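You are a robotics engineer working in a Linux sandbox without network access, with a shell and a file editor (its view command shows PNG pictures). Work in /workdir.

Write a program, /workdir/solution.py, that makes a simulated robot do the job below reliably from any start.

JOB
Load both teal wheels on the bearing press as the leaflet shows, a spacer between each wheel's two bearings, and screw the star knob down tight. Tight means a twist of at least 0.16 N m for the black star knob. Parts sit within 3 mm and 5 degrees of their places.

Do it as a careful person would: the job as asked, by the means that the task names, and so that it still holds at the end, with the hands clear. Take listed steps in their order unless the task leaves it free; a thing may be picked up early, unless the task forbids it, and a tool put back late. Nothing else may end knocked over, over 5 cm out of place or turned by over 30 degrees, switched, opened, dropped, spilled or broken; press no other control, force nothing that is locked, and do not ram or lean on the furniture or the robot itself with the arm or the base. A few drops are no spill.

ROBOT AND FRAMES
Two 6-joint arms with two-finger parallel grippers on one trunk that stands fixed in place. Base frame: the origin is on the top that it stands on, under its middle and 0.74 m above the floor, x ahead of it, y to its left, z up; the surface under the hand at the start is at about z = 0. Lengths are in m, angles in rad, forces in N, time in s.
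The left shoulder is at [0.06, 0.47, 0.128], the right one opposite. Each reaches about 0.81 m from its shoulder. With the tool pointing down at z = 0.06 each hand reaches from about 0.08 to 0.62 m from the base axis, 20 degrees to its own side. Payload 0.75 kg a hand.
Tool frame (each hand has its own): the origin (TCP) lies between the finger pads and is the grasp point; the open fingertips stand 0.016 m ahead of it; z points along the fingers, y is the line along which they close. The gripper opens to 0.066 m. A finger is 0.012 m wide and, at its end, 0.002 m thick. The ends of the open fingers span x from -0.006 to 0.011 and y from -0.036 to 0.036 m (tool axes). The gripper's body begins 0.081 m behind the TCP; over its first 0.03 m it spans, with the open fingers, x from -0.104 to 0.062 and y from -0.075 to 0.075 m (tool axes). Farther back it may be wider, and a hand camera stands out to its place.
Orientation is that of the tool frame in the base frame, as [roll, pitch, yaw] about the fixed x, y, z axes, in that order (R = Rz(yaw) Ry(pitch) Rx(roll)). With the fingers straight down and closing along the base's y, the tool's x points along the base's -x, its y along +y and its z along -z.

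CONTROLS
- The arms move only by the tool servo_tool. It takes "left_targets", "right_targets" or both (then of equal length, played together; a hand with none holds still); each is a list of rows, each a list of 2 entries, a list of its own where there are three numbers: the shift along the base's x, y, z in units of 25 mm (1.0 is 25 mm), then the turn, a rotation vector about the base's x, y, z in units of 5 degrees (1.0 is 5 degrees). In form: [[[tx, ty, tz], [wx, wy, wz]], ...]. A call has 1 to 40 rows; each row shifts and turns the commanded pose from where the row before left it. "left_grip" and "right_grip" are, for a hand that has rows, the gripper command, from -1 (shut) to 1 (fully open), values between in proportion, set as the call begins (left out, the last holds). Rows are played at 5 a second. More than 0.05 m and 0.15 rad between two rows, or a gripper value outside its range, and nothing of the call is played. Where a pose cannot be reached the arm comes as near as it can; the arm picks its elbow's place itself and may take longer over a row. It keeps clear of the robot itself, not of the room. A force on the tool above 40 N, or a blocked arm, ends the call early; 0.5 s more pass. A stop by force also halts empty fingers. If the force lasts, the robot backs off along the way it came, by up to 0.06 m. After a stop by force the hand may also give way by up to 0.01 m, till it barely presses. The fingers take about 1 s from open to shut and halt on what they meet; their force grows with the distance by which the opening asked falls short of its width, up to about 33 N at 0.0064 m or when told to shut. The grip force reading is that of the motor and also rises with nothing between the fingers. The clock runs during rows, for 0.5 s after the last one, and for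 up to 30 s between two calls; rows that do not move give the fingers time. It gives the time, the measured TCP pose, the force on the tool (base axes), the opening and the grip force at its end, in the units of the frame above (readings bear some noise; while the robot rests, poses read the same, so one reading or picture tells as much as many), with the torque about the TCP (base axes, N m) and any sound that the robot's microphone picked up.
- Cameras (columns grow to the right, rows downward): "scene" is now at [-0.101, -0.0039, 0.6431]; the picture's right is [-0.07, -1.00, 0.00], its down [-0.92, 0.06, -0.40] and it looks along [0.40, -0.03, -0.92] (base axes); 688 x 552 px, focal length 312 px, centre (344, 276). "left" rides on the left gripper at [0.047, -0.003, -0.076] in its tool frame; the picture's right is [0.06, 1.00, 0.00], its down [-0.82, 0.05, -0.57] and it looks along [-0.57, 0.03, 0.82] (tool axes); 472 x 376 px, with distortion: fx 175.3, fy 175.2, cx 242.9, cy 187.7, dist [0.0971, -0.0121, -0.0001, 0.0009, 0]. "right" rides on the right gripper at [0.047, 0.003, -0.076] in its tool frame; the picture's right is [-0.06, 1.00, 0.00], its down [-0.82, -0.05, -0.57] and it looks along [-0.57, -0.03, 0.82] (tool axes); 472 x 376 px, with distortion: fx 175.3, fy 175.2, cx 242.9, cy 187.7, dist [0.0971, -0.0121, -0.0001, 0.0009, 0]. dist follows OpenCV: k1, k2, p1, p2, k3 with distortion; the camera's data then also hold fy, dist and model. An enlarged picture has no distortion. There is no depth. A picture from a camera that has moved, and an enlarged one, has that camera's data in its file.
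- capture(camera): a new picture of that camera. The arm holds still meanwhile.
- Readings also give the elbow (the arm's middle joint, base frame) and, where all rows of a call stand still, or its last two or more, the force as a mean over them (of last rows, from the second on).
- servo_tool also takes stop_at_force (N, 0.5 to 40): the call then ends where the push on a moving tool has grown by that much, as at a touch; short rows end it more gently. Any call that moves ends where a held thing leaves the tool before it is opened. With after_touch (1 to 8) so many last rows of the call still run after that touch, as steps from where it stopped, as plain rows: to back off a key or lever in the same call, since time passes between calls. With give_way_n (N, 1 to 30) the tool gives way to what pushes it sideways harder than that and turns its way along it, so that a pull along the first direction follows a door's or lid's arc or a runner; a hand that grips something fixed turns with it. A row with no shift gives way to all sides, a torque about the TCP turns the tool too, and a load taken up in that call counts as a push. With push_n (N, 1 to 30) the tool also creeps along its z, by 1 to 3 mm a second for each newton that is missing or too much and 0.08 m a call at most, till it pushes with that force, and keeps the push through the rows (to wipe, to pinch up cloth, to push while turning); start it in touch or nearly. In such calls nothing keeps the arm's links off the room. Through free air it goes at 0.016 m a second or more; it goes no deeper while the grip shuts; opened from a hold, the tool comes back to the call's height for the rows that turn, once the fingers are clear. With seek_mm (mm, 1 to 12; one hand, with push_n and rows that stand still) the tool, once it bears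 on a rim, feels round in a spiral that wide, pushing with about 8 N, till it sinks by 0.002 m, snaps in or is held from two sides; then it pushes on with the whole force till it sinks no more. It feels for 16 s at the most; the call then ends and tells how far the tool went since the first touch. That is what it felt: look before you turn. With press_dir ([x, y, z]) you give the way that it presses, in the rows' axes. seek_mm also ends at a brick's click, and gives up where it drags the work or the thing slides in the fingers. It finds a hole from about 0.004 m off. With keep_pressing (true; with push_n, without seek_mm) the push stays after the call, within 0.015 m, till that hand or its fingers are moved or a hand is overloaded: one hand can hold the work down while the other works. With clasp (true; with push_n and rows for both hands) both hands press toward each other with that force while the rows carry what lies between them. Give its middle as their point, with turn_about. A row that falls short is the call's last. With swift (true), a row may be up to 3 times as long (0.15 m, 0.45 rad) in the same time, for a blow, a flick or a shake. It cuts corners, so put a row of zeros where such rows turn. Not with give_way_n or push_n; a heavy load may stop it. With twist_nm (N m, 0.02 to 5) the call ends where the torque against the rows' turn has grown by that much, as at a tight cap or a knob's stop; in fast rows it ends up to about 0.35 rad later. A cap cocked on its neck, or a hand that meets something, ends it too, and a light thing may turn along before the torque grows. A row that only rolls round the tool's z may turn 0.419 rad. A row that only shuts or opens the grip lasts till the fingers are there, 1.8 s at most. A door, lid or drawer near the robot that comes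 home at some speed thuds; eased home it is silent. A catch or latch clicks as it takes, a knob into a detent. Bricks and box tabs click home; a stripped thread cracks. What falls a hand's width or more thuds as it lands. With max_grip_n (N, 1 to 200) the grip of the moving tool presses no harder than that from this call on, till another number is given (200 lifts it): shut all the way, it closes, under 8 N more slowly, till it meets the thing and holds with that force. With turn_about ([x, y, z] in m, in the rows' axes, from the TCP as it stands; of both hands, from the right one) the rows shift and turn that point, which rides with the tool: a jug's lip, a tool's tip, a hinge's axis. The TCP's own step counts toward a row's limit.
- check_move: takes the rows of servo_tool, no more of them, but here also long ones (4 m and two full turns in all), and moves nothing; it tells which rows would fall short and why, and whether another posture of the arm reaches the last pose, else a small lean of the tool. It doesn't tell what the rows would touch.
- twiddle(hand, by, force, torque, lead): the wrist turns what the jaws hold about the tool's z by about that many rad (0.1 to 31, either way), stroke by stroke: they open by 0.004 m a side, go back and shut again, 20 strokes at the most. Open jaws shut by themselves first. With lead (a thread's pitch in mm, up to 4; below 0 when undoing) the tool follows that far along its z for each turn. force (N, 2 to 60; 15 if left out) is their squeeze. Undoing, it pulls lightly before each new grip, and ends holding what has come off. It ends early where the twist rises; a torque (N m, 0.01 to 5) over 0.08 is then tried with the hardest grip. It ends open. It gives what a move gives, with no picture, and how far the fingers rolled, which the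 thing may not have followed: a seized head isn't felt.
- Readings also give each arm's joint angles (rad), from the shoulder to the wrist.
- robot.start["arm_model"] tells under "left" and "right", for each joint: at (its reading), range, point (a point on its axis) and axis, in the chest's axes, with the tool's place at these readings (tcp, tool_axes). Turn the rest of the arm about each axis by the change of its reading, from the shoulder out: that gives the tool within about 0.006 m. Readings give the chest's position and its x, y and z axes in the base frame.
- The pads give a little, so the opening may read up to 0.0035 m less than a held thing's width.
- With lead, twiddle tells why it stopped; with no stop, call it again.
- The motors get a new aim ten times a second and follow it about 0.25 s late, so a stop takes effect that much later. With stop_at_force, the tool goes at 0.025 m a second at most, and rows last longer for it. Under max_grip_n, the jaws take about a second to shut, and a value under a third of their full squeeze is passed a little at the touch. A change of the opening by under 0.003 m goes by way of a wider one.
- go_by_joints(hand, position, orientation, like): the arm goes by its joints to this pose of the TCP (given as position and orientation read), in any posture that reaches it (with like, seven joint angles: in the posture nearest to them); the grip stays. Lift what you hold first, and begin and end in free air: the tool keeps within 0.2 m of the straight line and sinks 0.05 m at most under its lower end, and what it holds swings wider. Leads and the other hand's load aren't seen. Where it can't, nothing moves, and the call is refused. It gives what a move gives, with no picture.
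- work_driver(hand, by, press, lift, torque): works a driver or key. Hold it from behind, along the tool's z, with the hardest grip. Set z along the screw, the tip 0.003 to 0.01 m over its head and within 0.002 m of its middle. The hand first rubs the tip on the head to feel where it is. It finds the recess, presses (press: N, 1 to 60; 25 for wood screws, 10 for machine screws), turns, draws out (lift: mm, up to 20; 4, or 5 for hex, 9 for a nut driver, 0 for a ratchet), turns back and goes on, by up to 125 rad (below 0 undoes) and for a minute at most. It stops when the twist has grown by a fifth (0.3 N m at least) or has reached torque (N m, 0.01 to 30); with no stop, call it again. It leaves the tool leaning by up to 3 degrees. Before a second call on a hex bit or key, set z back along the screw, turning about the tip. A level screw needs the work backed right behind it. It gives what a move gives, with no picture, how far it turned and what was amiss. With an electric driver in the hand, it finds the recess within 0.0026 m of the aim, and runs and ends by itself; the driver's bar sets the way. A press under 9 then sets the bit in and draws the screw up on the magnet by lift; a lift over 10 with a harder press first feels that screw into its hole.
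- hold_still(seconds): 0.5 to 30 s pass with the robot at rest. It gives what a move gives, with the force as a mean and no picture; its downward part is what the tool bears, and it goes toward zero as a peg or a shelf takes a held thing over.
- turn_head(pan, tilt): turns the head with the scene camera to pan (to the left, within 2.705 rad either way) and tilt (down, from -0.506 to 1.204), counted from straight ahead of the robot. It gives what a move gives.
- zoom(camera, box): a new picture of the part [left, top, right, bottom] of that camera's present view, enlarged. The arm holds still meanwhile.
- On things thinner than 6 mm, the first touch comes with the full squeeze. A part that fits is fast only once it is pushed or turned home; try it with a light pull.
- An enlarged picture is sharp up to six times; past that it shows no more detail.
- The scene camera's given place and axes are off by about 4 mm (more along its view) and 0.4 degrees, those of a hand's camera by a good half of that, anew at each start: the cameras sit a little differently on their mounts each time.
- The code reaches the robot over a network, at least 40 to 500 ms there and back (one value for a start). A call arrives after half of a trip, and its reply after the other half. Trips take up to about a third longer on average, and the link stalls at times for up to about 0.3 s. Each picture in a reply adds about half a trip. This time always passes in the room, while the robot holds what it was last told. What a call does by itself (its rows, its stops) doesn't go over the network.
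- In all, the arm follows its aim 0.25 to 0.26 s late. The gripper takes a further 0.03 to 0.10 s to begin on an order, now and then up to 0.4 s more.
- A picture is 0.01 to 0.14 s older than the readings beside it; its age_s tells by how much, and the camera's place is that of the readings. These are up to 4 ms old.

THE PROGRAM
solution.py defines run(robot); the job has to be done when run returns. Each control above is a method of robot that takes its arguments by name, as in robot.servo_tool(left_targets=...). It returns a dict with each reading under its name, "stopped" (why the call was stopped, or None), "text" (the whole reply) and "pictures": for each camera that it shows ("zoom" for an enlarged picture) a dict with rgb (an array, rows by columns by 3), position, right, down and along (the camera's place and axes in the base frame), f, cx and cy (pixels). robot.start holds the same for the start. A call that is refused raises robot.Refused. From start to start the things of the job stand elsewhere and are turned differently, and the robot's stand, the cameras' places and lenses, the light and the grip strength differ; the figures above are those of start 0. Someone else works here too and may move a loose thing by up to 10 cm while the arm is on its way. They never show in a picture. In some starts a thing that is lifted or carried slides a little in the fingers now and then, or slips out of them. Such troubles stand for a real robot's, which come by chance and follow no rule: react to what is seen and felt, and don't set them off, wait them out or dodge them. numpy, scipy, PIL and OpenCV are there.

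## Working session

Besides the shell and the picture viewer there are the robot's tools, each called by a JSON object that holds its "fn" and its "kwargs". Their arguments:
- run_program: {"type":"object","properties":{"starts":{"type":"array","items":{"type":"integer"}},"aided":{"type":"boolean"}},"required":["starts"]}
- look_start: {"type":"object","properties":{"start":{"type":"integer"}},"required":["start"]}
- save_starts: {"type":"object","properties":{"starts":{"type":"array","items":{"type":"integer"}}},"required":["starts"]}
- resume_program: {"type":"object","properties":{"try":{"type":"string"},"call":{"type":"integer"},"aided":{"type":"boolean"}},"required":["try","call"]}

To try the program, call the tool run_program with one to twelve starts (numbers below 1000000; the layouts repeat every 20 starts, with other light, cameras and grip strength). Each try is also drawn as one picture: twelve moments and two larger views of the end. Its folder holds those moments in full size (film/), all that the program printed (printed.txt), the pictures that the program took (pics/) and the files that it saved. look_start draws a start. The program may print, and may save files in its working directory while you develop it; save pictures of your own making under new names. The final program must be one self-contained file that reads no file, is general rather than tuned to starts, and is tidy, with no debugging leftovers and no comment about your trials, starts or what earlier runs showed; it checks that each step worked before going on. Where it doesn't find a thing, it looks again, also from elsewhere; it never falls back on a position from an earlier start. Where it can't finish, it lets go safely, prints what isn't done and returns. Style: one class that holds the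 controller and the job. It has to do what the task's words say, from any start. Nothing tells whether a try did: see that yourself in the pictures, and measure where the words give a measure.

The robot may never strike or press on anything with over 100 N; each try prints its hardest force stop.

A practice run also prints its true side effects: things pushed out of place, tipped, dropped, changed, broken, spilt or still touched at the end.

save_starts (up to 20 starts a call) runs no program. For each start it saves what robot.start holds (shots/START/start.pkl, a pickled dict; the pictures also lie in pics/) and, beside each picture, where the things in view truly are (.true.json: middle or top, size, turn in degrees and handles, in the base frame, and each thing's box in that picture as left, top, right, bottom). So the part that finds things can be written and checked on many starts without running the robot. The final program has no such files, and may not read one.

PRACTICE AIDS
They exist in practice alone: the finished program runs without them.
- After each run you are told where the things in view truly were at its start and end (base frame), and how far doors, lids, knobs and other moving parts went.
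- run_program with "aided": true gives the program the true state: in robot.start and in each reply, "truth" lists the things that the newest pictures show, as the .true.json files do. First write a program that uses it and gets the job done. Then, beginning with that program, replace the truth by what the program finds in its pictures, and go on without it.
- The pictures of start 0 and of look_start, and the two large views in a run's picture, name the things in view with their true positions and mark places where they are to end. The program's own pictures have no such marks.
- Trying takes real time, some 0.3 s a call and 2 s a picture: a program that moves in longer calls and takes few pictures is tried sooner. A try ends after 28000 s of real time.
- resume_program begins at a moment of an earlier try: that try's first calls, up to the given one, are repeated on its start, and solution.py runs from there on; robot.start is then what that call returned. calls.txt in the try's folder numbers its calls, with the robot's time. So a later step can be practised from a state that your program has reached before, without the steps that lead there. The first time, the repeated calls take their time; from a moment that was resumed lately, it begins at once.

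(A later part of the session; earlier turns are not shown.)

```bash
cd /workdir && cat src/e_job.py
```

```text
    # ---------------------------------------------------------------- picking

    def choose(self, kind, lean, hands):
        """The hand and the part of a kind that make the best grasp; None if there is none."""
        choices = [(next(self.grasps(hand, thing, lean, self.obstacles(thing)), [np.inf])[0], hand, thing)
                   for thing in self.things if thing["kind"] == kind for hand in hands]
        cost, *choice = min(choices, key=lambda choice: choice[0], default=[np.inf])
        return choice if cost < np.inf else None

    def reaches_rod(self, hand, lean):
        tip = self.press["place"] + ROD * UP
        beyond = 0.012 * unit(flat(tip - self.shoulder(hand)))
        return self.posture(hand, np.r_[(tip + beyond)[:2], TRAVEL], tool_axes(self.outward(hand, tip), lean)) is not None

    def fetch(self, kind):
        """Gets a part into a hand that reaches the rod with it; if need be, the other hand brings it nearer."""
        lean = 0 if kind == "knob" else LEAN
        able = [hand for hand in HANDS if self.reaches_rod(hand, lean)]
        choice = self.choose(kind, lean, able)
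        if not choice:
            helper = self.choose(kind, LEAN, HANDS)
            if not (helper and able):
                raise RuntimeError(f"no {kind} is to be seen in reach")
            self.pick(*helper, LEAN)
            thing = self.set_down(kind, LEAN, able[0], lean)
            choice = able[0], thing
        self.pick(*choice, lean)

    def sight_part(self, hand, thing, tool):
        """Looks at a part from above; returns it as the hand sees it."""
        kind, guess = thing["kind"], thing["place"]
        self.travel(hand, self.lookout(thing, tool), tool, 4 * MM, gap=0.066)
        view = self.look(hand, guess, 0.035 + RADIUS[kind])
        hits = []
        for top in (guess[2], *(FLOORS[:3] + HEIGHT[kind])):
            around = at_height(np.array(self.scene["position"]), guess, top)
            hits += [(score / (1 + (np.linalg.norm(place - around) / 0.025) ** 2), place)
                     for place, score in self.search(view, kind, around, 0.03)]
        for place in [place for _, place in sorted(hits, key=lambda hit: -hit[0])[:3]] + [guess]:
            place, axes, share = self.examine(view, kind, place, thing["axes"])
            if share > 0.5:
                break
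        else:
            raise RuntimeError(f"the {kind} isn't where it was")
        if kind == "spacer":
            # It is too small to tell its distance well by its size, so the floor that fits best gives its height.
            tops = FLOORS + HEIGHT[kind] + self.rod[hand]["tip"][2] - COLLAR - ROD
            likely = abs(tops - place[2]) - 4 * MM * (FLOORS == FLOORS[2])
            self.say("  spacer z", place[2] * 1000, tops * 1000)
            place, axes = at_height(view["eye"], place, tops[likely.argmin()]), np.eye(3)
        elif kind in ("bearing", "wheel") and angle(axes[:, 2], UP) < 5 * DEG:
            righting, tcp = turn_onto(axes[:, 2], UP), view["tool"][0]
            self.level[hand] = self.kit_level[hand] = righting @ self.level[hand]
            place, axes, view = tcp + righting @ (place - tcp), np.eye(3), self.view_of(hand, view["picture"])
        elif angle(axes[:, 2], UP) < 9 * DEG and kind != "wheel":
            axes = turn_onto(axes[:, 2], UP) @ axes
        if kind == "wheel":
            axes = turn_onto(UP, axes[:, 2]) @ turn(UP * self.spoke_azimuth(view, place))
        return {"kind": kind, "place": place, "axes": axes}

    def locate(self, view, kind, guess, axes, **options):
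        """The pose of a part that is known to be near a guess."""
        starts = [guess]
        if kind == "spacer":
            starts += [place for place, _ in self.search(view, kind, guess, 0.008)[:1]]
        place, axes, share = max((self.fit(view, kind, start, axes, reach=25, **options) for start in starts),
                                 key=lambda found: found[2])
        if share < 0.35:
            raise RuntimeError(f"the {kind} doesn't show where it should be")
        return at_height(view["eye"], place, guess[2]) if kind == "spacer" else place, axes

    def pick(self, hand, thing, lean):
        """Takes a part up and sees how it sits in the fingers."""
        kind = thing["kind"]
        self.say("---", kind, hand, thing["place"] * 1000, "tilt", thing["axes"][:2, 2] / DEG)
        self.tag = "pick%d" % self.loaded  # say
        self.park(HANDS[hand == "left"])
        self.rise(hand)
        self.level[hand] = self.kit_level[hand]
        self.tried.append((hand, thing["place"], self.outward(hand, thing["place"])))
        azimuth, axes = self.plan_grasp(hand, thing, lean, self.obstacles(thing))
        seen = self.sight_part(hand, thing, axes)
        azimuth, axes = self.plan_grasp(hand, seen, lean, self.obstacles(thing, seen["place"] - thing["place"]), azimuth)
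        place, axis, point = seen["place"], seen["axes"][:, 2], self.grasp_point(kind, lean)
        hover = (DEPTH[kind] + 0.015) * axis
        if np.linalg.norm(turn_of(axes @ self.pose(hand)[1].T)) > 0.6:
            self.travel(hand, place - axes @ point + hover, axes)
        self.move(hand, place - axes @ point + hover, axes, 1 * MM, WIDTH[kind] + (0.008 if kind == "wheel" else 0.012))
        for _ in range(3):
            view = self.look(hand, place, 0.8 * RADIUS[kind] + 0.01)
            place = self.locate(view, kind, place, seen["axes"], tilt=1, twist=3)[0]
            way = place - self.pose(hand)[1] @ point - self.pose(hand)[0]
            if np.linalg.norm(np.cross(way, axis)) < 1 * MM + 2 * MM * np.linalg.norm(flat(axis)):
                break
            self.move(hand, self.pose(hand)[0] + way + hover, axes, 0.7 * MM)
        goal = self.pose(hand)[0] + way
        self.glide(hand, (way @ axis) * axis, 0.02, touch=8)
        if (self.pose(hand)[0] - goal) @ axis > 3.5 * MM:
            self.glide(hand, ((goal - self.aimed_pose(hand)[0]) @ axis - 1 * MM) * axis, 0.01)
        self.say("  down", (self.pose(hand)[0] - goal) * 1000, "az %.0f" % (azimuth / DEG))
        if (self.pose(hand)[0] - goal) @ axis > 3.5 * MM:
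            raise RuntimeError(f"the fingers didn't get down beside the {kind}")
        point = point + axes.T @ UP * (goal - self.pose(hand)[0])[2]
        self.grip(hand, 0)
        if not self.holds(hand, kind):
            self.grip(hand, min(self.gap(hand) + 0.012, 0.066))
            raise RuntimeError(f"the fingers didn't close on the {kind}")
        self.hand, self.hold = hand, (point, self.pose(hand)[1].T @ seen["axes"])
        thing["kind"] = "peg"
        if not self.glide(hand, 0.05 * UP, 0.04):
            raise RuntimeError(f"the {kind} didn't come up")
        self.sight_held(kind)
        self.say("held", (self.hold[0] - self.grasp_point(kind, lean)) * 1000, (tool_axes(0, lean) @ self.hold[1])[:2, 2] / DEG, "%.1f" % (self.gap(hand) * 1000))

    def holds(self, hand, kind):
        return -4 * MM < self.gap(hand) - WIDTH[kind] < 3 * MM

    def sight_held(self, kind):
        """Looks how the part sits in the fingers; returns its place and the picture."""
        tcp, tool = self.pose(self.hand)
        view = self.look(self.hand, tcp + tool @ self.hold[0], 0.75 * RADIUS[kind] + 0.008)
        tcp, tool = view["tool"]
        place, axes = self.locate(view, kind, tcp + tool @ self.hold[0], tool @ self.hold[1],
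                                  tilt=0.5 if kind in ("spacer", "bearing") else 4, twist=5)
        self.hold = tool.T @ (place - tcp), tool.T @ axes
        return place, view

    def set_down(self, kind, lean, receiver, next_lean):
        """Stands the held part on a free spot of the board, from which the receiving hand can take it."""
        hand, prisms = self.hand, self.obstacles()
        self.rise(hand)
        self.level[hand] = self.kit_level[hand]
        spots = plane(self.board, np.arange(-0.135, 0.1, 0.025), np.arange(-0.35, 0.36, 0.025)).reshape(-1, 3)
        choices = []
        for spot in spots:
            if not self.crowding(spot[None], RADIUS[kind] + 0.02, prisms[1:-8]):
                thing = {"kind": kind, "place": spot + HEIGHT[kind] * UP, "axes": np.eye(3)}
                choices.append((np.linalg.norm(spot - self.board + [0.05, -0.3 * self.shoulder(receiver)[1], 0]), thing))
        costs = [(sum(next(self.grasps(who, thing, how, prisms), [np.inf])[0]
                      for who, how in {(hand, lean), (receiver, next_lean)}), thing)
                 for _, thing in sorted(choices, key=lambda choice: choice[0])[:40]]
        thing = min(costs, key=lambda cost: cost[0])[1]
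        axes = self.plan_grasp(hand, thing, lean, prisms)[1]
        self.travel(hand, thing["place"] - axes @ self.hold[0] + 0.015 * UP, axes, 3 * MM)
        self.glide(hand, -0.023 * UP, 0.01, touch=8)
        thing["axes"] = self.pose(hand)[1] @ self.hold[1]
        self.grip(hand, WIDTH[kind] + 0.012)
        self.hand = None
        self.things.append(thing)
        self.rise(hand)
        return thing

    # ---------------------------------------------------------------- the rod

    def sight_rod(self, hand):
        """Learns from two sides where the bare rod stands for this hand, and how the hand truly leans there."""
        tip = self.press["place"] + ROD * UP
        azimuth = self.outward(hand, tip)
        axes, sights = tool_axes(azimuth, LEAN), []
        for side in (-1, 1):
            self.travel(hand, tip + 0.055 * UP + 0.045 * side * heading(azimuth), axes, 3 * MM, gap=0.066)
            if side < 0 and not self.calibrate_camera(hand):
                print(f"The {hand} fingertips didn't show well; going on with the camera's given place.")
            view = self.look(hand, tip - 0.03 * UP, 0.05)
            hits = self.search(view, "collar", tip - ROD * UP, 0.04)
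            if not hits:
                raise RuntimeError("the press isn't where it was")
            collar, _, share = self.fit(view, "collar", hits[0][0], np.eye(3), loose=(10, 10, 10), tilt=1)
            seen, clarity = self.find_tip(view, collar + ROD * UP, 0.015)
            if share < 0.5 or clarity < 0.3:
                raise RuntimeError("the rod isn't to be seen")
            tcp = view["tool"][0]
            sights.append((tcp, view["eye"] - tcp, collar - tcp, seen - tcp))
        righting = np.eye(3)
        for _ in range(3):
            collar, tip = (crossing([(sight[0] + righting @ sight[1], sight[0] + righting @ sight[end]) for sight in sights])
                           for end in (2, 3))
            righting = turn_onto(unit(tip - collar), UP) @ righting
        if abs(np.linalg.norm(tip - collar) - ROD) > 8 * MM:
            raise RuntimeError("the two looks at the rod don't agree")
        self.level[hand] = self.kit_level[hand] = righting @ self.level[hand]
        # Pressing on the tip bends the arm outward, so the aim lies a little inward.
        self.rod[hand] = {"tip": tip, "level": self.level[hand], "aim": -0.7 * MM * unit(flat(tip - self.shoulder(hand)))}
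        self.say(hand, "rod", tip * 1000, turn_of(self.level[hand]) / DEG)

    def sight_tip(self, hand):
        """Finds the rod's tip near where this hand last saw it."""
        tip = self.rod[hand]["tip"]
        for span, least in ((0.011, 0.3), (0.025, 0.4)):
            seen, clarity = self.find_tip(self.look(hand, tip, span + 0.009), tip, span)
            if clarity > least:
                return seen
        raise RuntimeError("the rod's tip isn't where it was")

    def centre_over_rod(self, kind, azimuth, lean):
        """Brings the held part's bore just over the rod's tip."""
        hand, rod = self.hand, self.rod[self.hand]
        self.level[hand] = rod["level"]
        axes = tool_axes(azimuth, lean)
        aside = (0.032 if kind == "wheel" else RADIUS[kind] + 0.016) * heading(azimuth)
        self.travel(hand, rod["tip"] - axes @ self.hold[0] + (HEIGHT[kind] + 0.022) * UP - aside, axes, 2 * MM)
        tip = self.sight_tip(hand)
        over = (HEIGHT[kind] + 0.008) * UP + rod["aim"]
        place = tip + over - axes @ self.hold[0]
        for _ in range(4):
            self.move(hand, place, axes, 0.7 * MM)
            part, view = self.sight_held(kind)
            if kind in BORE:
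                tip = self.tip_through_bore(kind, part, view, tip, 2.5 * MM)
            place = tip + over - view["tool"][1] @ self.hold[0]
            if np.linalg.norm(flat(tip + over - part)) < 0.8 * MM:
                break
        rod["tip"] = tip

    def tip_through_bore(self, kind, part, view, guess, span):
        """The rod's tip as it shows through the held part's bore; the guess where it doesn't show."""
        if kind == "wheel":
            view = self.look(self.hand, part, 0.015)
        seen, clarity = self.find_tip(view, guess, span, (kind, part))
        return seen if clarity > 0.3 else guess

    def height(self, aimed=False):
        """How high the held part's top is over the collar, or would be if nothing were in its way."""
        tcp, tool = self.aimed_pose(self.hand) if aimed else self.pose(self.hand)
        return (tcp + tool @ self.hold[0] - self.rod[self.hand]["tip"])[2] + ROD

    def jiggle(self, hand):
        """Presses down lightly and circles a little, to free a part that has caught on an edge."""
        place, axes = self.aimed_pose(hand)
        circle = [2 * MM * heading(a) for a in np.arange(8) * np.pi / 4]
        self.follow(hand, [place - 5 * MM * UP + aside for aside in [0] + circle + [0]], axes)

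    def thread(self, kind):
        """Leads the held part down the rod and lets go of it just over its place."""
        hand, rod = self.hand, self.rod[self.hand]
        touching = ROD + HEIGHT[kind]
        self.tag = "put%d" % self.loaded  # say
        for _ in range(4):
            self.centre_over_rod(kind, self.outward(hand, rod["tip"]), LEAN)
            self.glide(hand, (touching - 0.013 - self.height(aimed=True)) * UP, 0.012)
            self.say("entered %.1f" % ((touching - self.height()) * 1000), "aim", rod["aim"][:2] * 1000)
            if self.height() < touching - 5 * MM:
                break
            part, view = self.sight_held(kind)
            under = part - HEIGHT[kind] * UP
            miss = flat(self.tip_through_bore(kind, part, view, under, 3.5 * MM) - under)
            rod["aim"] = 0.8 * rod["aim"] + 0.4 * miss
        else:
            raise RuntimeError(f"the {kind} didn't go on the rod")
        into_pocket = kind == "bearing" and ORDER[self.loaded - 1] == "wheel"
        release = HOME[self.loaded] + (0.009 if into_pocket or not self.loaded else 0 if kind == "wheel" else 0.003)
        for attempt in range(3):
            if attempt:
                self.jiggle(hand)
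            way = release - self.height(aimed=True)
            if way < -1 * MM:
                self.glide(hand, way * UP, 0.025, touch=10)
            if self.height() < release + 3.5 * MM:
                break
        self.say("release at %.1f" % ((self.height() - HOME[self.loaded]) * 1000), attempt)
        self.grip(hand, WIDTH[kind] + 0.008)

    def height_on_rod(self, kind):
        """How far over its home the last part put on the rod lies; None if it doesn't show there."""
        hand, rod = self.hand, self.rod[self.hand]
        self.level[hand] = rod["level"]
        azimuth = self.outward(hand, rod["tip"])
        self.travel(hand, rod["tip"] + 0.04 * UP - 0.06 * heading(azimuth), tool_axes(azimuth, LEAN), 3 * MM, gap=0.066)
        tip = self.sight_tip(hand)
        home = tip + (HOME[self.loaded] - ROD) * UP
        view = self.look(hand, (home + tip) / 2, 0.8 * RADIUS[kind] + 0.02)
        fits = [self.fit(view, kind, home + rise * UP, np.eye(3), reach=10, loose=(2, 2, 6), tilt=2)
                for rise in np.arange(0, tip[2] - home[2] + HEIGHT[kind], 0.006)]
        place, _, share = max(fits, key=lambda found: found[2])
        on_axis = crossing([(view["eye"], place), (tip, home)])
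        self.say("on rod", kind, (place - home) * 1000, "%.2f" % share, "ray %.1f" % ((on_axis - home)[2] * 1000))
        if share < 0.4 or np.linalg.norm(flat(on_axis - tip)) > 2 * MM:
            return None
        return (on_axis - home)[2] if kind == "spacer" else ((on_axis + place) / 2 - home)[2]

    def tamp(self, kind, proud):
        """Presses the last part down with a fingertip on either side of the rod."""
        hand, tip = self.hand, self.rod[self.hand]["tip"]
        axes = tool_axes(self.outward(hand, tip), LEAN)
        self.move(hand, tip + 0.012 * UP - axes @ FINGERTIP, axes, 0.7 * MM, max(WIDTH[kind] / 2 + BORE[kind] - 1 * MM, 0.011))
        for depth in (proud + 3 * MM, -2 * MM, -2 * MM):
            way = tip[2] + HOME[self.loaded] - ROD + depth - (self.aimed_pose(hand)[0] + axes @ FINGERTIP)[2]
            if way < -1 * MM:
                self.glide(hand, way * UP, 0.02, touch=12)
            if depth < 0:
                self.jiggle(hand)
        self.rise(hand)

    def seat(self, kind):
        """Checks the last part on the rod and presses it home if it stands proud; returns whether it is on the rod."""
        self.tag = "check%d" % self.loaded  # say
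        for tamps_left in (2, 1, 0):
            proud = self.height_on_rod(kind)
            if proud is None or proud < 3 * MM or not tamps_left:
                return proud is not None
            self.tamp(kind, proud)
```

```bash
cd /workdir && cat src/f_work.py; cat build.sh p.sh dev/devtail.py dev/x8.py
```

```text
    # ---------------------------------------------------------------- the knob

    def wound_back(self, hand):
        """The azimuth at the rod from which the wrist has the most room to roll clockwise."""
        out = self.rod[hand]["tip"] - self.shoulder(hand)
        return np.arctan2(out[1], out[0]) - 0.5

    def wind(self, hand, by, **options):
        """Rolls the wrist clockwise while the hand sinks with the thread; returns whether it ran through."""
        place, axes = self.aimed_pose(hand)
        end = self.posture(hand, place - PITCH * by / (2 * np.pi) * UP, axes, self.aim[hand])
        return self.play(hand, *self.sweep(hand, self.aim[hand], end + [0, 0, 0, 0, 0, by]), **options)

    def start_knob(self):
        """Sets the held knob on the cone of the rod's tip, turns it into the thread and lets go."""
        hand, rod = self.hand, self.rod[self.hand]
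        azimuth = self.wound_back(hand)
        self.tag = "knob"  # say
        for ahead in (0.7, -1.3, 2.7, 0.7):
            rod["aim"] = ahead * MM * heading(azimuth) - 0.7 * MM * unit(flat(rod["tip"] - self.shoulder(hand)))
            self.centre_over_rod("knob", azimuth, 0)
            self.glide(hand, (ROD + HEIGHT["knob"] - 0.006 - self.height(aimed=True)) * UP, 0.012)
            touched = self.pose(hand)[0]
            self.call("servo_tool", **{hand + "_targets": [[[0, 0, 0], [0, 0, 0]]] * 5}, push_n=6, seek_mm=4)
            self.aim[hand] = self.joints(hand)
            went = self.pose(hand)[0] - touched
            self.say("seek", went * 1000, "sunk %.1f" % ((ROD + HEIGHT["knob"] - self.height()) * 1000), "found at", tool_axes(azimuth, 0).T @ (self.pose(hand)[0] + self.pose(hand)[1] @ self.hold[0] - rod["tip"]) * 1000)
            if self.holds(hand, "knob") and (went[2] < -2 * MM or np.linalg.norm(flat(went)) < 1.5 * MM):
                break
        else:
            raise RuntimeError("the knob didn't find the rod")
        try:
            self.wind(hand, 5 * LOBE, twist_nm=TIGHT)
        finally:
            self.grip(hand, 0.066)

    def sight_knob(self):
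        """The pose of the knob on the rod; None if it doesn't sit there."""
        hand, rod = self.hand, self.rod[self.hand]
        self.level[hand] = rod["level"]
        top, axes = rod["tip"] + 0.01 * UP, tool_axes(self.wound_back(hand), 0)
        self.rise(hand)
        self.play(hand, *self.sweep(hand, self.aim[hand], np.r_[self.aim[hand][:5], self.reach_for(hand, top, axes)[5]]))
        self.travel(hand, top + 0.04 * UP, axes, 2 * MM, gap=0.066)
        place, axes, share = self.examine(self.look(hand, top, 0.035), "knob", top)
        self.say("knob on rod", (place - rod["tip"]) * 1000, "%.2f" % share)
        if share < 0.4 or np.linalg.norm(place - top) > 0.015 or angle(axes[:, 2], UP) > 12 * DEG:
            return None
        return place, axes

    def screw(self, top, axes):
        """Turns the knob at this pose, stroke by stroke, till it is tight."""
        hand = self.hand
        first = self.wound_back(hand)
        valley = np.arctan2(axes[1, 0], axes[0, 0])  # with the camera towards a lobe, the fingers lie in valleys
        place, free = top + self.grasp_point("knob", 0), []
        try:
            for _ in range(16):
                tool = tool_axes(first - (first - valley) % LOBE, 0)
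                self.move(hand, np.r_[place[:2], self.pose(hand)[0][2]], tool, gap=0.066)
                self.move(hand, place, tool, 1.5 * MM)
                self.grip(hand, 0)
                if not self.holds(hand, "knob"):
                    raise RuntimeError("the knob isn't between the fingers")
                start = self.joints(hand)[5]
                if self.wind(hand, 4 * LOBE, twist_nm=TIGHT):
                    free.append(self.twist(hand))
                else:
                    while self.aim[hand][5] < 3.0 and self.wind(hand, 0.03):
                        self.say("  twist", self.twist(hand), "%.3f" % self.joints(hand)[5], "free", free)
                        if self.twist(hand) - np.median(free or 0) > 1.6 * TIGHT:
                            return
                turned = self.joints(hand)[5] - start
                self.say("stroke", "%.2f" % turned, (self.pose(hand)[0] - place) * 1000, self.state[hand + "_wrist_force"], self.twist(hand), "%.1f" % (self.gap(hand) * 1000))
                place, valley = place - PITCH * turned / (2 * np.pi) * UP, valley - turned
                self.grip(hand, 0.066)
            raise RuntimeError("the knob doesn't get tight")
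        finally:
            self.grip(hand, 0.066)

    def twist(self, hand):
        """The torque with which the hand turns clockwise, seen from above."""
        return self.state[hand + "_torque"][2]

    def fasten(self):
        """Screws the knob down tight and checks that it has come home; returns whether it is on the rod."""
        knob = self.sight_knob()
        if knob:
            self.screw(*knob)
            knob = self.sight_knob()
            if not knob or knob[0][2] - self.rod[self.hand]["tip"][2] > HOME[-1] - ROD + 5 * MM:
                raise RuntimeError("the knob is tight, but doesn't show at its place")
        return knob is not None

    # ---------------------------------------------------------------- the job

    def review(self):
        """Surveys the bench anew, and follows the press if it has been moved."""
        before = self.press
        self.tag = "survey"  # say
        self.survey()
        self.say("survey", self.press["place"] * 1000, " ".join("%s%s" % (t["kind"][:2], (t["place"][:2] * 1000).astype(int)) for t in self.things if t["kind"] != "peg"))
        if before and np.linalg.norm(self.press["place"] - before["place"]) > 0.012:
            for rod in self.rod.values():
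                rod["tip"] = rod["tip"] + self.press["place"] - before["place"]

    def load(self, kind):
        """Takes the job on from where it stands till the next part is on the rod."""
        for hand in HANDS:
            if hand not in self.rod:
                self.tag = "rod"  # say
                self.park(HANDS[hand == "left"])
                self.sight_rod(hand)
        if not self.hand:
            self.fetch(kind)
        if self.holds(self.hand, kind):
            self.start_knob() if kind == "knob" else self.thread(kind)
        on_rod = self.fasten() if kind == "knob" else self.seat(kind)
        self.hand = None
        if not on_rod:
            raise RuntimeError(f"the {kind} isn't on the rod")
        self.loaded += 1
        self.tried = []

    def work(self):
        troubles, stale = 0, True
        while self.loaded < len(ORDER) and troubles < 5:
            try:
                if stale:
                    self.review()
                self.load(ORDER[self.loaded])
                troubles, stale = 0, False
            except (RuntimeError, self.robot.Refused) as trouble:
                print(f"Step {self.loaded + 1}: {trouble}.")
                self.say("TROUBLE", trouble)
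                troubles, stale = troubles + 1, True
        for hand in HANDS:
            self.park(hand)
#!/bin/bash
cd /workdir
if [ -n "$1" ]; then cat src/[a-y]_*.py dev/devtail.py dev/$1.py > solution.py; else cat src/*.py > solution.py; fi
python3 -m py_compile solution.py
#!/bin/bash
# p.sh run [grep pattern]
for d in runs/$1*; do echo "== $d"; grep -v '^ *$' $d/printed.txt | grep -E "${2:-.}"; done

import pickle, traceback
np.set_printoptions(precision=2, suppress=True, linewidth=200)
class Dev(WheelPress):
    def __init__(s,robot):
        s.log=[('start',{},robot.start)]; s.fits=[]; s.tag=None; s.truth={}
        if 'RESUME' in globals():
            import base64,zlib
            start,snap,scene=pickle.loads(zlib.decompress(base64.b64decode(RESUME))); now=robot.start
            for p in list(start['pictures'].values())+[scene]: p['rgb']=np.zeros(p['shape'],np.uint8)
            robot.start=start; s.log=[('start',{},start)]; WheelPress.__init__(s,robot); s.state=now; s.scene=scene
            s.aim={h:s.joints(h) for h in HANDS}
            if snap: s.__dict__.update(pickle.loads(snap))
        else: WheelPress.__init__(s,robot)
    def call(s,name,**k):
        r=WheelPress.call(s,name,**k); r['tag']=s.tag; r['aim']=dict(s.aim); r['snap']=s.snap()
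        if 'pictures' in r:
            for p in r['pictures'].values(): p['n']=len(s.log)
        s.log.append((name,k,r))
        if r.get('stopped'): print('  [%d] STOP'%(len(s.log)-1),name,r['stopped'][:70])
        return r
    def fit(s,view,shape,place,axes,reach=12,**k):
        k["reach"]=reach
        o=WheelPress.fit(s,view,shape,place,axes,**k)
        s.fits.append(dict(n=view['picture'].get('n',0),view={a:b for a,b in view.items() if a not in('image','picture')},shape=shape,guess=(place,axes),k=k,out=o,tag=s.tag))
        return o
    def find_tip(s,view,guess,span,hole=None):
        o=WheelPress.find_tip(s,view,guess,span,hole)
        s.fits.append(dict(n=view['picture'].get('n',0),view={a:b for a,b in view.items() if a not in('image','picture')},shape=arc(3.1,0,ANY,16),guess=(guess,span,hole),k='tip',out=(o[0],np.eye(3),o[1]+.2),tag=s.tag))
        s.say('  tip',(o[0]-guess)[:2]*1000,'%.2f'%o[1],*(['off part',(o[0]-hole[1])*1000] if hole else []))
        return o
    def examine(s,view,kind,place,*a):
        n=len(s.fits); o=WheelPress.examine(s,view,kind,place,*a); del s.fits[n:-1]
        if view['tool'] is not None: s.say('  examine',kind,o[0]*1000,'tilt',o[1][:2,2]/DEG,'%.2f'%o[2])
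        return o
    def snap(s): return pickle.dumps({k:v for k,v in s.__dict__.items() if k not in('robot','state','log','fits','tag','truth','scene','start')})
    def say(s,*a): print('[%d %.0fs]'%(len(s.log)-1,s.state['time']),*a)
    def true(s,word): return [np.array(t['centre'][:2]+[t['foot_top_z'][1]]) for t in s.robot.start['truth'] if word in t['name']]
    def save(s):
        for n,k,r in s.log[1:]:
            for p in r.get('pictures',{}).values():
                if 'rgb' in p: p['png']=cv2.imencode('.png',p.pop('rgb')[...,::-1])[1]
        pickle.dump(dict(log=s.log,fits=s.fits,end=s.snap()),open('log.pkl','wb'))
def run(robot):
    g=Dev(robot)
    try: experiment(g)
    except Exception: print("FAIL"," <- ".join(f.name for f in traceback.extract_tb(__import__("sys").exc_info()[2])[::-1]),traceback.format_exc().splitlines()[-1])
    g.save()
    print(' \n'*1200)
def experiment(g):
    g.work(); g.say('END',g.loaded)
```

```bash
cd /workdir && ./p.sh 031_start144 | tail -40; ./p.sh 031_start154 | tail -40
```

```text
[402 799s]   examine knob [ 303.75 -350.79   30.02] tilt [20.78 -2.05] 0.74
[409 811s]   down [-0.44 -0.08  0.55] az 142
[412 815s] held [-0.39 -0.11  1.3 ] [ 0.53 -0.17] 35.2
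[418 832s]   tip [ 5.3 -1.4] 0.41
  [432] STOP servo_tool stopped in row 5 (right hand): it sank and bears again, or is held fro
[432 871s] seek [ 1.7  1.4 -2.6] sunk 6.6 found at [ 1.96 -1.87 -9.41]
[442 903s]   examine knob [249.76 -12.93 143.44] tilt [0.74 3.71] 0.69
[442 903s] knob on rod [-0.8   1.46 11.87] 0.69
[446 921s] stroke 4.17 [-0.96  0.53 -1.74] [2.1, 2.8, 4.8] 0.02 33.9
[451 944s] stroke 4.18 [-1.56  1.13 -1.01] [3.5, 7.9, 8.7] 0.06 34.2
[456 967s] stroke 4.18 [-0.76 -0.17 -2.68] [-0.9, -4.0, 1.3] 0.07 35.5
[461 990s] stroke 4.17 [-0.36 -0.27 -2.75] [-0.7, -2.9, 0.8] 0.03 34.1
[466 1013s] stroke 4.17 [-1.16  0.33 -1.22] [-0.3, -2.6, 2.4] 0.04 34.6
[471 1036s] stroke 4.17 [-0.56  0.03 -3.19] [-4.4, -9.4, -0.2] 0.07 35.9
[477 1062s] stroke 4.18 [-0.86  0.43 -2.66] [-0.3, 0.7, 5.3] 0.03 34.3
  [482] STOP servo_tool stopped in row 28 (right hand): the torque grew by the amount asked; t
[483 1084s]   twist 0.05 1.238 free [0.02, 0.06, 0.07, 0.03, 0.04, 0.07, 0.03]
[484 1085s]   twist 0.27 1.242 free [0.02, 0.06, 0.07, 0.03, 0.04, 0.07, 0.03]
[485 1087s]   twist 0.29 1.278 free [0.02, 0.06, 0.07, 0.03, 0.04, 0.07, 0.03]
[486 1088s]   twist 0.3 1.303 free [0.02, 0.06, 0.07, 0.03, 0.04, 0.07, 0.03]
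[493 1105s]   examine knob [244.33   2.74 155.95] tilt [-6.03  4.44] 0.19
[493 1105s] knob on rod [-6.23 17.13 24.38] 0.19
Step 11: the knob is tight, but doesn't show at its place.
[493 1105s] TROUBLE the knob is tight, but doesn't show at its place
[501 1111s] survey [249.  -21.   42.5] 
[505 1128s]   examine knob [256.91 -27.06 150.13] tilt [ -6.21 -43.46] 0.24
[505 1128s] knob on rod [  6.35 -12.67  18.56] 0.24
Step 11: the knob isn't on the rod.
[505 1128s] TROUBLE the knob isn't on the rod
[513 1134s] survey [249.  -21.   42.5] 
Step 11: no knob is to be seen in reach.
[513 1134s] TROUBLE no knob is to be seen in reach
[520 1134s] survey [249.  -21.   42.5] kn[33 27]
[520 1134s] --- knob left [33.3  27.62 32.  ] tilt [-6.61  2.38]
Step 11: the left hand has no way to take the knob.
[525 1134s] TROUBLE the left hand has no way to take the knob
[532 1134s] survey [249.  -21.   42.5] 
Step 11: no knob is to be seen in reach.
[532 1134s] TROUBLE no knob is to be seen in reach
[532 1134s] END 10
[522 959s]   examine knob [241.93   5.87 145.95] tilt [1.41 2.29] 0.70
[522 959s] knob on rod [-0.16  0.32  8.98] 0.70
[527 977s] stroke 4.18 [-2.33  2.33 -0.25] [-0.8, -2.3, 0.1] 0.07 34.7
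[533 1002s] stroke 4.17 [-2.23  2.63 -3.22] [0.2, 3.2, 1.1] 0.06 34.9
[538 1024s] stroke 4.18 [-2.13  2.23 -1.89] [3.4, 9.5, 6.9] 0.08 34.0
[544 1048s] stroke 4.17 [-1.93  2.13 -2.06] [2.2, 6.1, 2.2] 0.08 35.0
[550 1073s] stroke 4.18 [-2.03  2.73  0.57] [0.2, 0.4, 1.7] 0.05 34.8
[556 1097s] stroke 4.18 [-2.43  2.73 -2.69] [1.1, 2.1, 0.6] 0.11 33.7
[561 1119s] stroke 4.18 [-1.93  1.63  0.04] [1.5, 1.9, 4.1] 0.05 35.6
  [566] STOP servo_tool stopped in row 28 (right hand): the torque grew by the amount asked; t
[567 1141s]   twist -0.03 1.446 free [0.07, 0.06, 0.08, 0.08, 0.05, 0.11, 0.05]
[568 1142s]   twist 0.23 1.448 free [0.07, 0.06, 0.08, 0.08, 0.05, 0.11, 0.05]
[569 1143s]   twist 0.25 1.477 free [0.07, 0.06, 0.08, 0.08, 0.05, 0.11, 0.05]
[570 1144s]   twist 0.24 1.505 free [0.07, 0.06, 0.08, 0.08, 0.05, 0.11, 0.05]
[571 1145s]   twist 0.26 1.531 free [0.07, 0.06, 0.08, 0.08, 0.05, 0.11, 0.05]
[572 1146s]   twist 0.28 1.562 free [0.07, 0.06, 0.08, 0.08, 0.05, 0.11, 0.05]
[573 1147s]   twist 0.31 1.590 free [0.07, 0.06, 0.08, 0.08, 0.05, 0.11, 0.05]
[574 1148s]   twist 0.38 1.622 free [0.07, 0.06, 0.08, 0.08, 0.05, 0.11, 0.05]
[582 1166s]   examine knob [233.63  22.54 154.45] tilt [-17.43 -12.72] 0.23
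[582 1166s] knob on rod [-8.45 16.99 17.48] 0.23
Step 11: the knob is tight, but doesn't show at its place.
[582 1166s] TROUBLE the knob is tight, but doesn't show at its place
[590 1172s] survey [228.   12.   42.5] kn[143 432]
[594 1188s]   examine knob [240.77 -10.86 142.64] tilt [ 13.41 -20.36] 0.25
[594 1188s] knob on rod [ -1.32 -16.41   5.66] 0.25
Step 11: the knob isn't on the rod.
[594 1188s] TROUBLE the knob isn't on the rod
[602 1194s] survey [228.   12.   42.5] kn[146 432]
[602 1194s] --- knob left [146.18 432.55  32.  ] tilt [-0.33 46.7 ]
Step 11: the left hand has no way to take the knob.
[603 1194s] TROUBLE the left hand has no way to take the knob
[610 1194s] survey [228.   12.   42.5] kn[139 432]
[610 1194s] --- knob left [139.98 432.53  32.  ] tilt [-0.   46.69]
Step 11: the left hand has no way to take the knob.
[611 1194s] TROUBLE the left hand has no way to take the knob
[618 1194s] survey [228.   12.   42.5] kn[146 432]
[618 1194s] --- knob left [146.93 432.57  32.  ] tilt [-0.32 46.77]
Step 11: the left hand has no way to take the knob.
[619 1194s] TROUBLE the left hand has no way to take the knob
[619 1194s] END 10
```

```bash
cd /workdir && ./p.sh 031_start142 | tail -22; ./p.sh 031_start157 'survey|TROUBLE|---|END|FAIL|STOP|on rod' | tail -60; ls runs/031_start142; cat mk.py
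```

```text
[573 1110s] stroke 1.38 [-0.03 -0.14  0.19] [-6.2, 9.9, 0.1] -0.02 35.2
[579 1134s] stroke 1.11 [ 0.17 -0.94 -1.13] [-2.7, 3.4, 0.1] -0.06 34.2
[585 1158s] stroke 2.40 [ 0.17 -0.74  0.09] [-4.5, 8.3, 0.8] -0.05 34.4
[591 1176s] stroke 1.15 [-0.13 -0.64 -0.63] [-2.9, 3.5, 2.8] -0.02 34.7
[597 1199s] stroke 1.75 [-0.23 -0.14 -1.3 ] [-1.9, 3.6, 2.2] 0.0 35.1
[603 1222s] stroke 2.22 [-0.03 -0.64  0.14] [-3.1, 5.2, 0.5] -0.02 34.1
[609 1244s] stroke 1.35 [ 0.07 -0.54 -2.41] [0.0, -0.5, 1.7] -0.01 34.7
[615 1266s] stroke 0.62 [-0.13  0.56  1.16] [-1.7, 4.4, 1.6] 0.01 34.6
[623 1295s] stroke 1.23 [ 0.17 -0.04 -1.52] [-3.0, 5.4, -0.4] 0.02 34.3
[628 1318s] stroke 4.18 [ 0.07 -0.04  1.02] [-2.9, 5.3, 2.3] -0.04 34.5
[633 1335s] stroke 2.60 [-0.63  0.26  0.86] [-3.9, 5.9, 2.2] 0.0 34.2
Step 11: the knob doesn't get tight.
[635 1340s] TROUBLE the knob doesn't get tight
Step 11: a pose is out of the arm's reach.
[635 1340s] TROUBLE a pose is out of the arm's reach
Step 11: a pose is out of the arm's reach.
[635 1340s] TROUBLE a pose is out of the arm's reach
Step 11: a pose is out of the arm's reach.
[635 1340s] TROUBLE a pose is out of the arm's reach
Step 11: a pose is out of the arm's reach.
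[635 1340s] TROUBLE a pose is out of the arm's reach
FAIL follow <- glide <- rise <- travel <- park <- work <- experiment <- run RuntimeError: a pose is out of the arm's reach
== runs/031_start157
[13 21s] survey [293.    9.   42.5] wh[374 216] wh[ 374 -198] dr[382 -44] dr[411  72] be[252 197] be[ 251 -178] be[252 137] be[ 252 -119] sp[ 251 -237] sp[251 256] kn[ 337 -322] kn[ 415 -487]
[29 65s] --- bearing left [252.  197.4  29. ] tilt [0. 0.]
[66 135s] on rod bearing [-0.43  0.06  0.3 ] 0.80 ray -1.2
[66 135s] --- spacer left [251.5 256.   32. ] tilt [0. 0.]
[103 203s] on rod spacer [-1.34  1.26  6.26] 0.65 ray -0.6
[103 203s] --- wheel left [374. 216.  52.] tilt [0. 0.]
  [130] STOP servo_tool stopped in row 7 (left hand): the held thing left the tool; the comman
[130 250s] TROUBLE the arm was stopped on its way
[138 254s] survey [293.    9.   42.5] wh[ 374 -198] dr[382 -44] dr[411  73] be[ 251 -178] be[252 137] be[ 252 -119] sp[ 251 -237] kn[ 337 -322] kn[ 419 -471] kn[332  24]
[143 278s] on rod wheel [-0.25  0.03 -1.63] 0.96 ray -2.4
[143 278s] --- bearing right [ 251.4 -178.2   29. ] tilt [0. 0.]
[219 426s] on rod bearing [-1.21 -0.65  2.1 ] 0.80 ray -2.7
[219 426s] --- drift left [411.71  73.04  22.  ] tilt [-2.73  0.39]
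[268 529s] on rod drift [-0.51  0.52  0.51] 0.63 ray -1.8
[268 529s] --- bearing left [252. 138.  29.] tilt [0. 0.]
[280 558s] TROUBLE the bearing doesn't show where it should be
[292 574s] survey [293.    9.   42.5] wh[ 374 -198] be[252 137] be[ 252 -119] sp[ 251 -237] kn[ 337 -322] kn[ 418 -474]
[292 574s] --- bearing right [ 252.  -119.4   29. ] tilt [0. 0.]
[336 670s] on rod bearing [-1.2  -0.73  1.95] 0.80 ray -2.4
[336 670s] --- spacer right [ 251.  -237.5   32. ] tilt [0. 0.]
[371 731s] on rod spacer [-3.21 -2.05  8.38] 0.65 ray -2.5
[371 731s] --- wheel right [ 374. -198.   52.] tilt [0. 0.]
[421 828s] on rod wheel [-1.06 -0.63  0.58] 0.98 ray -2.9
[421 828s] --- bearing left [252. 138.  29.] tilt [0. 0.]
[455 896s] on rod bearing [-0.4   0.26 -0.27] 0.81 ray -1.6
[455 896s] TROUBLE no drift is to be seen in reach
[463 901s] survey [293.    9.   42.5] kn[ 337 -322]
[463 901s] TROUBLE no drift is to be seen in reach
[470 901s] survey [293.    9.   42.5] kn[ 337 -322] kn[ 416 -479] kn[ 478 -464]
[470 901s] TROUBLE no drift is to be seen in reach
[477 901s] survey [294.    9.   42.5] kn[ 337 -322] kn[ 415 -485]
[477 901s] TROUBLE no drift is to be seen in reach
[484 901s] survey [293.    9.   42.5] kn[ 337 -322]
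[484 901s] TROUBLE no drift is to be seen in reach
[484 901s] END 9
calls.txt
film
film.png
log.pkl
pics
printed.txt
solution.py
"""mk.py cols width run:call[r] ..."""
exec(open('/workdir/show.py').read().split('if __name__')[0])
C={}; ims=[]
for a in sys.argv[3:]:
    run,ns=a.split(':')
    if run not in C: C[run]=load(run)
    for n in ns.split(','): ims.append(tile(C[run],max(i for i,l in enumerate(C[run]['log']) if i<=int(n.rstrip('r')) and l[2].get('pictures')),int(sys.argv[2]),not n.endswith('r')))
sheet(ims,int(sys.argv[1]))
```

```bash
cd /workdir && ./p.sh 031_start142 | grep -A60 -- '--- knob' | head -70; python3 mk.py 4 380 031_start144:442,493,493r,505r 031_start154:522,582,582r,594r
```

```text
[467 840s] --- knob right [ 330.6  -296.86   32.  ] tilt [-1.36  0.34]
[473 853s]   examine knob [ 330.06 -287.75   35.17] tilt [-6.25  6.75] 0.75
[477 858s]   down [-1.4   2.74 -0.71] az 270
[480 862s] held [ 2.35 -0.17  1.36] [2.77 2.34] 34.2
  [488] STOP servo_tool stopped in row 11 (right hand): the force on the tool changed by as mu
[490 905s] --- knob left [225. 106.  28.] tilt [-1.13  3.32]
[497 922s]   examine knob [226.22 111.88  31.93] tilt [-0.18 -0.96] 0.70
[501 928s]   down [-1.04  0.04  0.73] az 121
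[504 932s] held [-2.38  0.31  1.64] [1.51 0.1 ] 34.6
[510 946s]   tip [-1.  -1.4] 0.71
[517 974s] seek [ 0.  -1.2 -1.9] sunk 2.0 found at [  3.07   1.32 -14.01]
  [518] STOP servo_tool stopped in row 4 (left hand): the torque grew by the amount asked; the
[525 985s]   examine knob [318.63  41.64 146.73] tilt [-1.08  0.85] 0.57
[525 985s] knob on rod [-0.88 -1.79 18.06] 0.57
  [531] STOP servo_tool stopped in row 4 (left hand): the torque grew by the amount asked; the
[532 999s]   twist -0.03 2.707 free []
[533 1000s]   twist -0.05 2.738 free []
[534 1001s]   twist -0.02 2.766 free []
[535 1002s]   twist -0.02 2.797 free []
[536 1003s]   twist -0.03 2.828 free []
[537 1004s]   twist 0.02 2.859 free []
[538 1005s]   twist -0.04 2.891 free []
[539 1006s]   twist 0.02 2.921 free []
[540 1007s]   twist 0.01 2.950 free []
[541 1008s]   twist 0.01 2.979 free []
[542 1009s]   twist 0.0 3.007 free []
[542 1009s] stroke 0.43 [ 0.17 -0.64  0.67] [-2.1, 4.2, -0.5] 0.0 34.1
[548 1022s] stroke 0.91 [ 0.27 -1.24 -1.85] [1.1, -1.2, 2.6] -0.03 35.6
[553 1044s] stroke 4.04 [ 0.57 -1.04 -2.77] [8.9, -13.9, 8.8] 0.01 33.9
[560 1064s] stroke 0.63 [-0.53  0.16  0.34] [-0.5, -0.6, 4.5] -0.03 34.2
[567 1091s] stroke 2.67 [ 0.47 -0.74 -3.14] [-3.3, 5.6, -0.1] -0.02 34.7
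[573 1110s] stroke 1.38 [-0.03 -0.14  0.19] [-6.2, 9.9, 0.1] -0.02 35.2
[579 1134s] stroke 1.11 [ 0.17 -0.94 -1.13] [-2.7, 3.4, 0.1] -0.06 34.2
[585 1158s] stroke 2.40 [ 0.17 -0.74  0.09] [-4.5, 8.3, 0.8] -0.05 34.4
[591 1176s] stroke 1.15 [-0.13 -0.64 -0.63] [-2.9, 3.5, 2.8] -0.02 34.7
[597 1199s] stroke 1.75 [-0.23 -0.14 -1.3 ] [-1.9, 3.6, 2.2] 0.0 35.1
[603 1222s] stroke 2.22 [-0.03 -0.64  0.14] [-3.1, 5.2, 0.5] -0.02 34.1
[609 1244s] stroke 1.35 [ 0.07 -0.54 -2.41] [0.0, -0.5, 1.7] -0.01 34.7
[615 1266s] stroke 0.62 [-0.13  0.56  1.16] [-1.7, 4.4, 1.6] 0.01 34.6
[623 1295s] stroke 1.23 [ 0.17 -0.04 -1.52] [-3.0, 5.4, -0.4] 0.02 34.3
[628 1318s] stroke 4.18 [ 0.07 -0.04  1.02] [-2.9, 5.3, 2.3] -0.04 34.5
[633 1335s] stroke 2.60 [-0.63  0.26  0.86] [-3.9, 5.9, 2.2] 0.0 34.2
Step 11: the knob doesn't get tight.
[635 1340s] TROUBLE the knob doesn't get tight
Step 11: a pose is out of the arm's reach.
[635 1340s] TROUBLE a pose is out of the arm's reach
Step 11: a pose is out of the arm's reach.
[635 1340s] TROUBLE a pose is out of the arm's reach
Step 11: a pose is out of the arm's reach.
[635 1340s] TROUBLE a pose is out of the arm's reach
Step 11: a pose is out of the arm's reach.
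[635 1340s] TROUBLE a pose is out of the arm's reach
FAIL follow <- glide <- rise <- travel <- park <- work <- experiment <- run RuntimeError: a pose is out of the arm's reach
```

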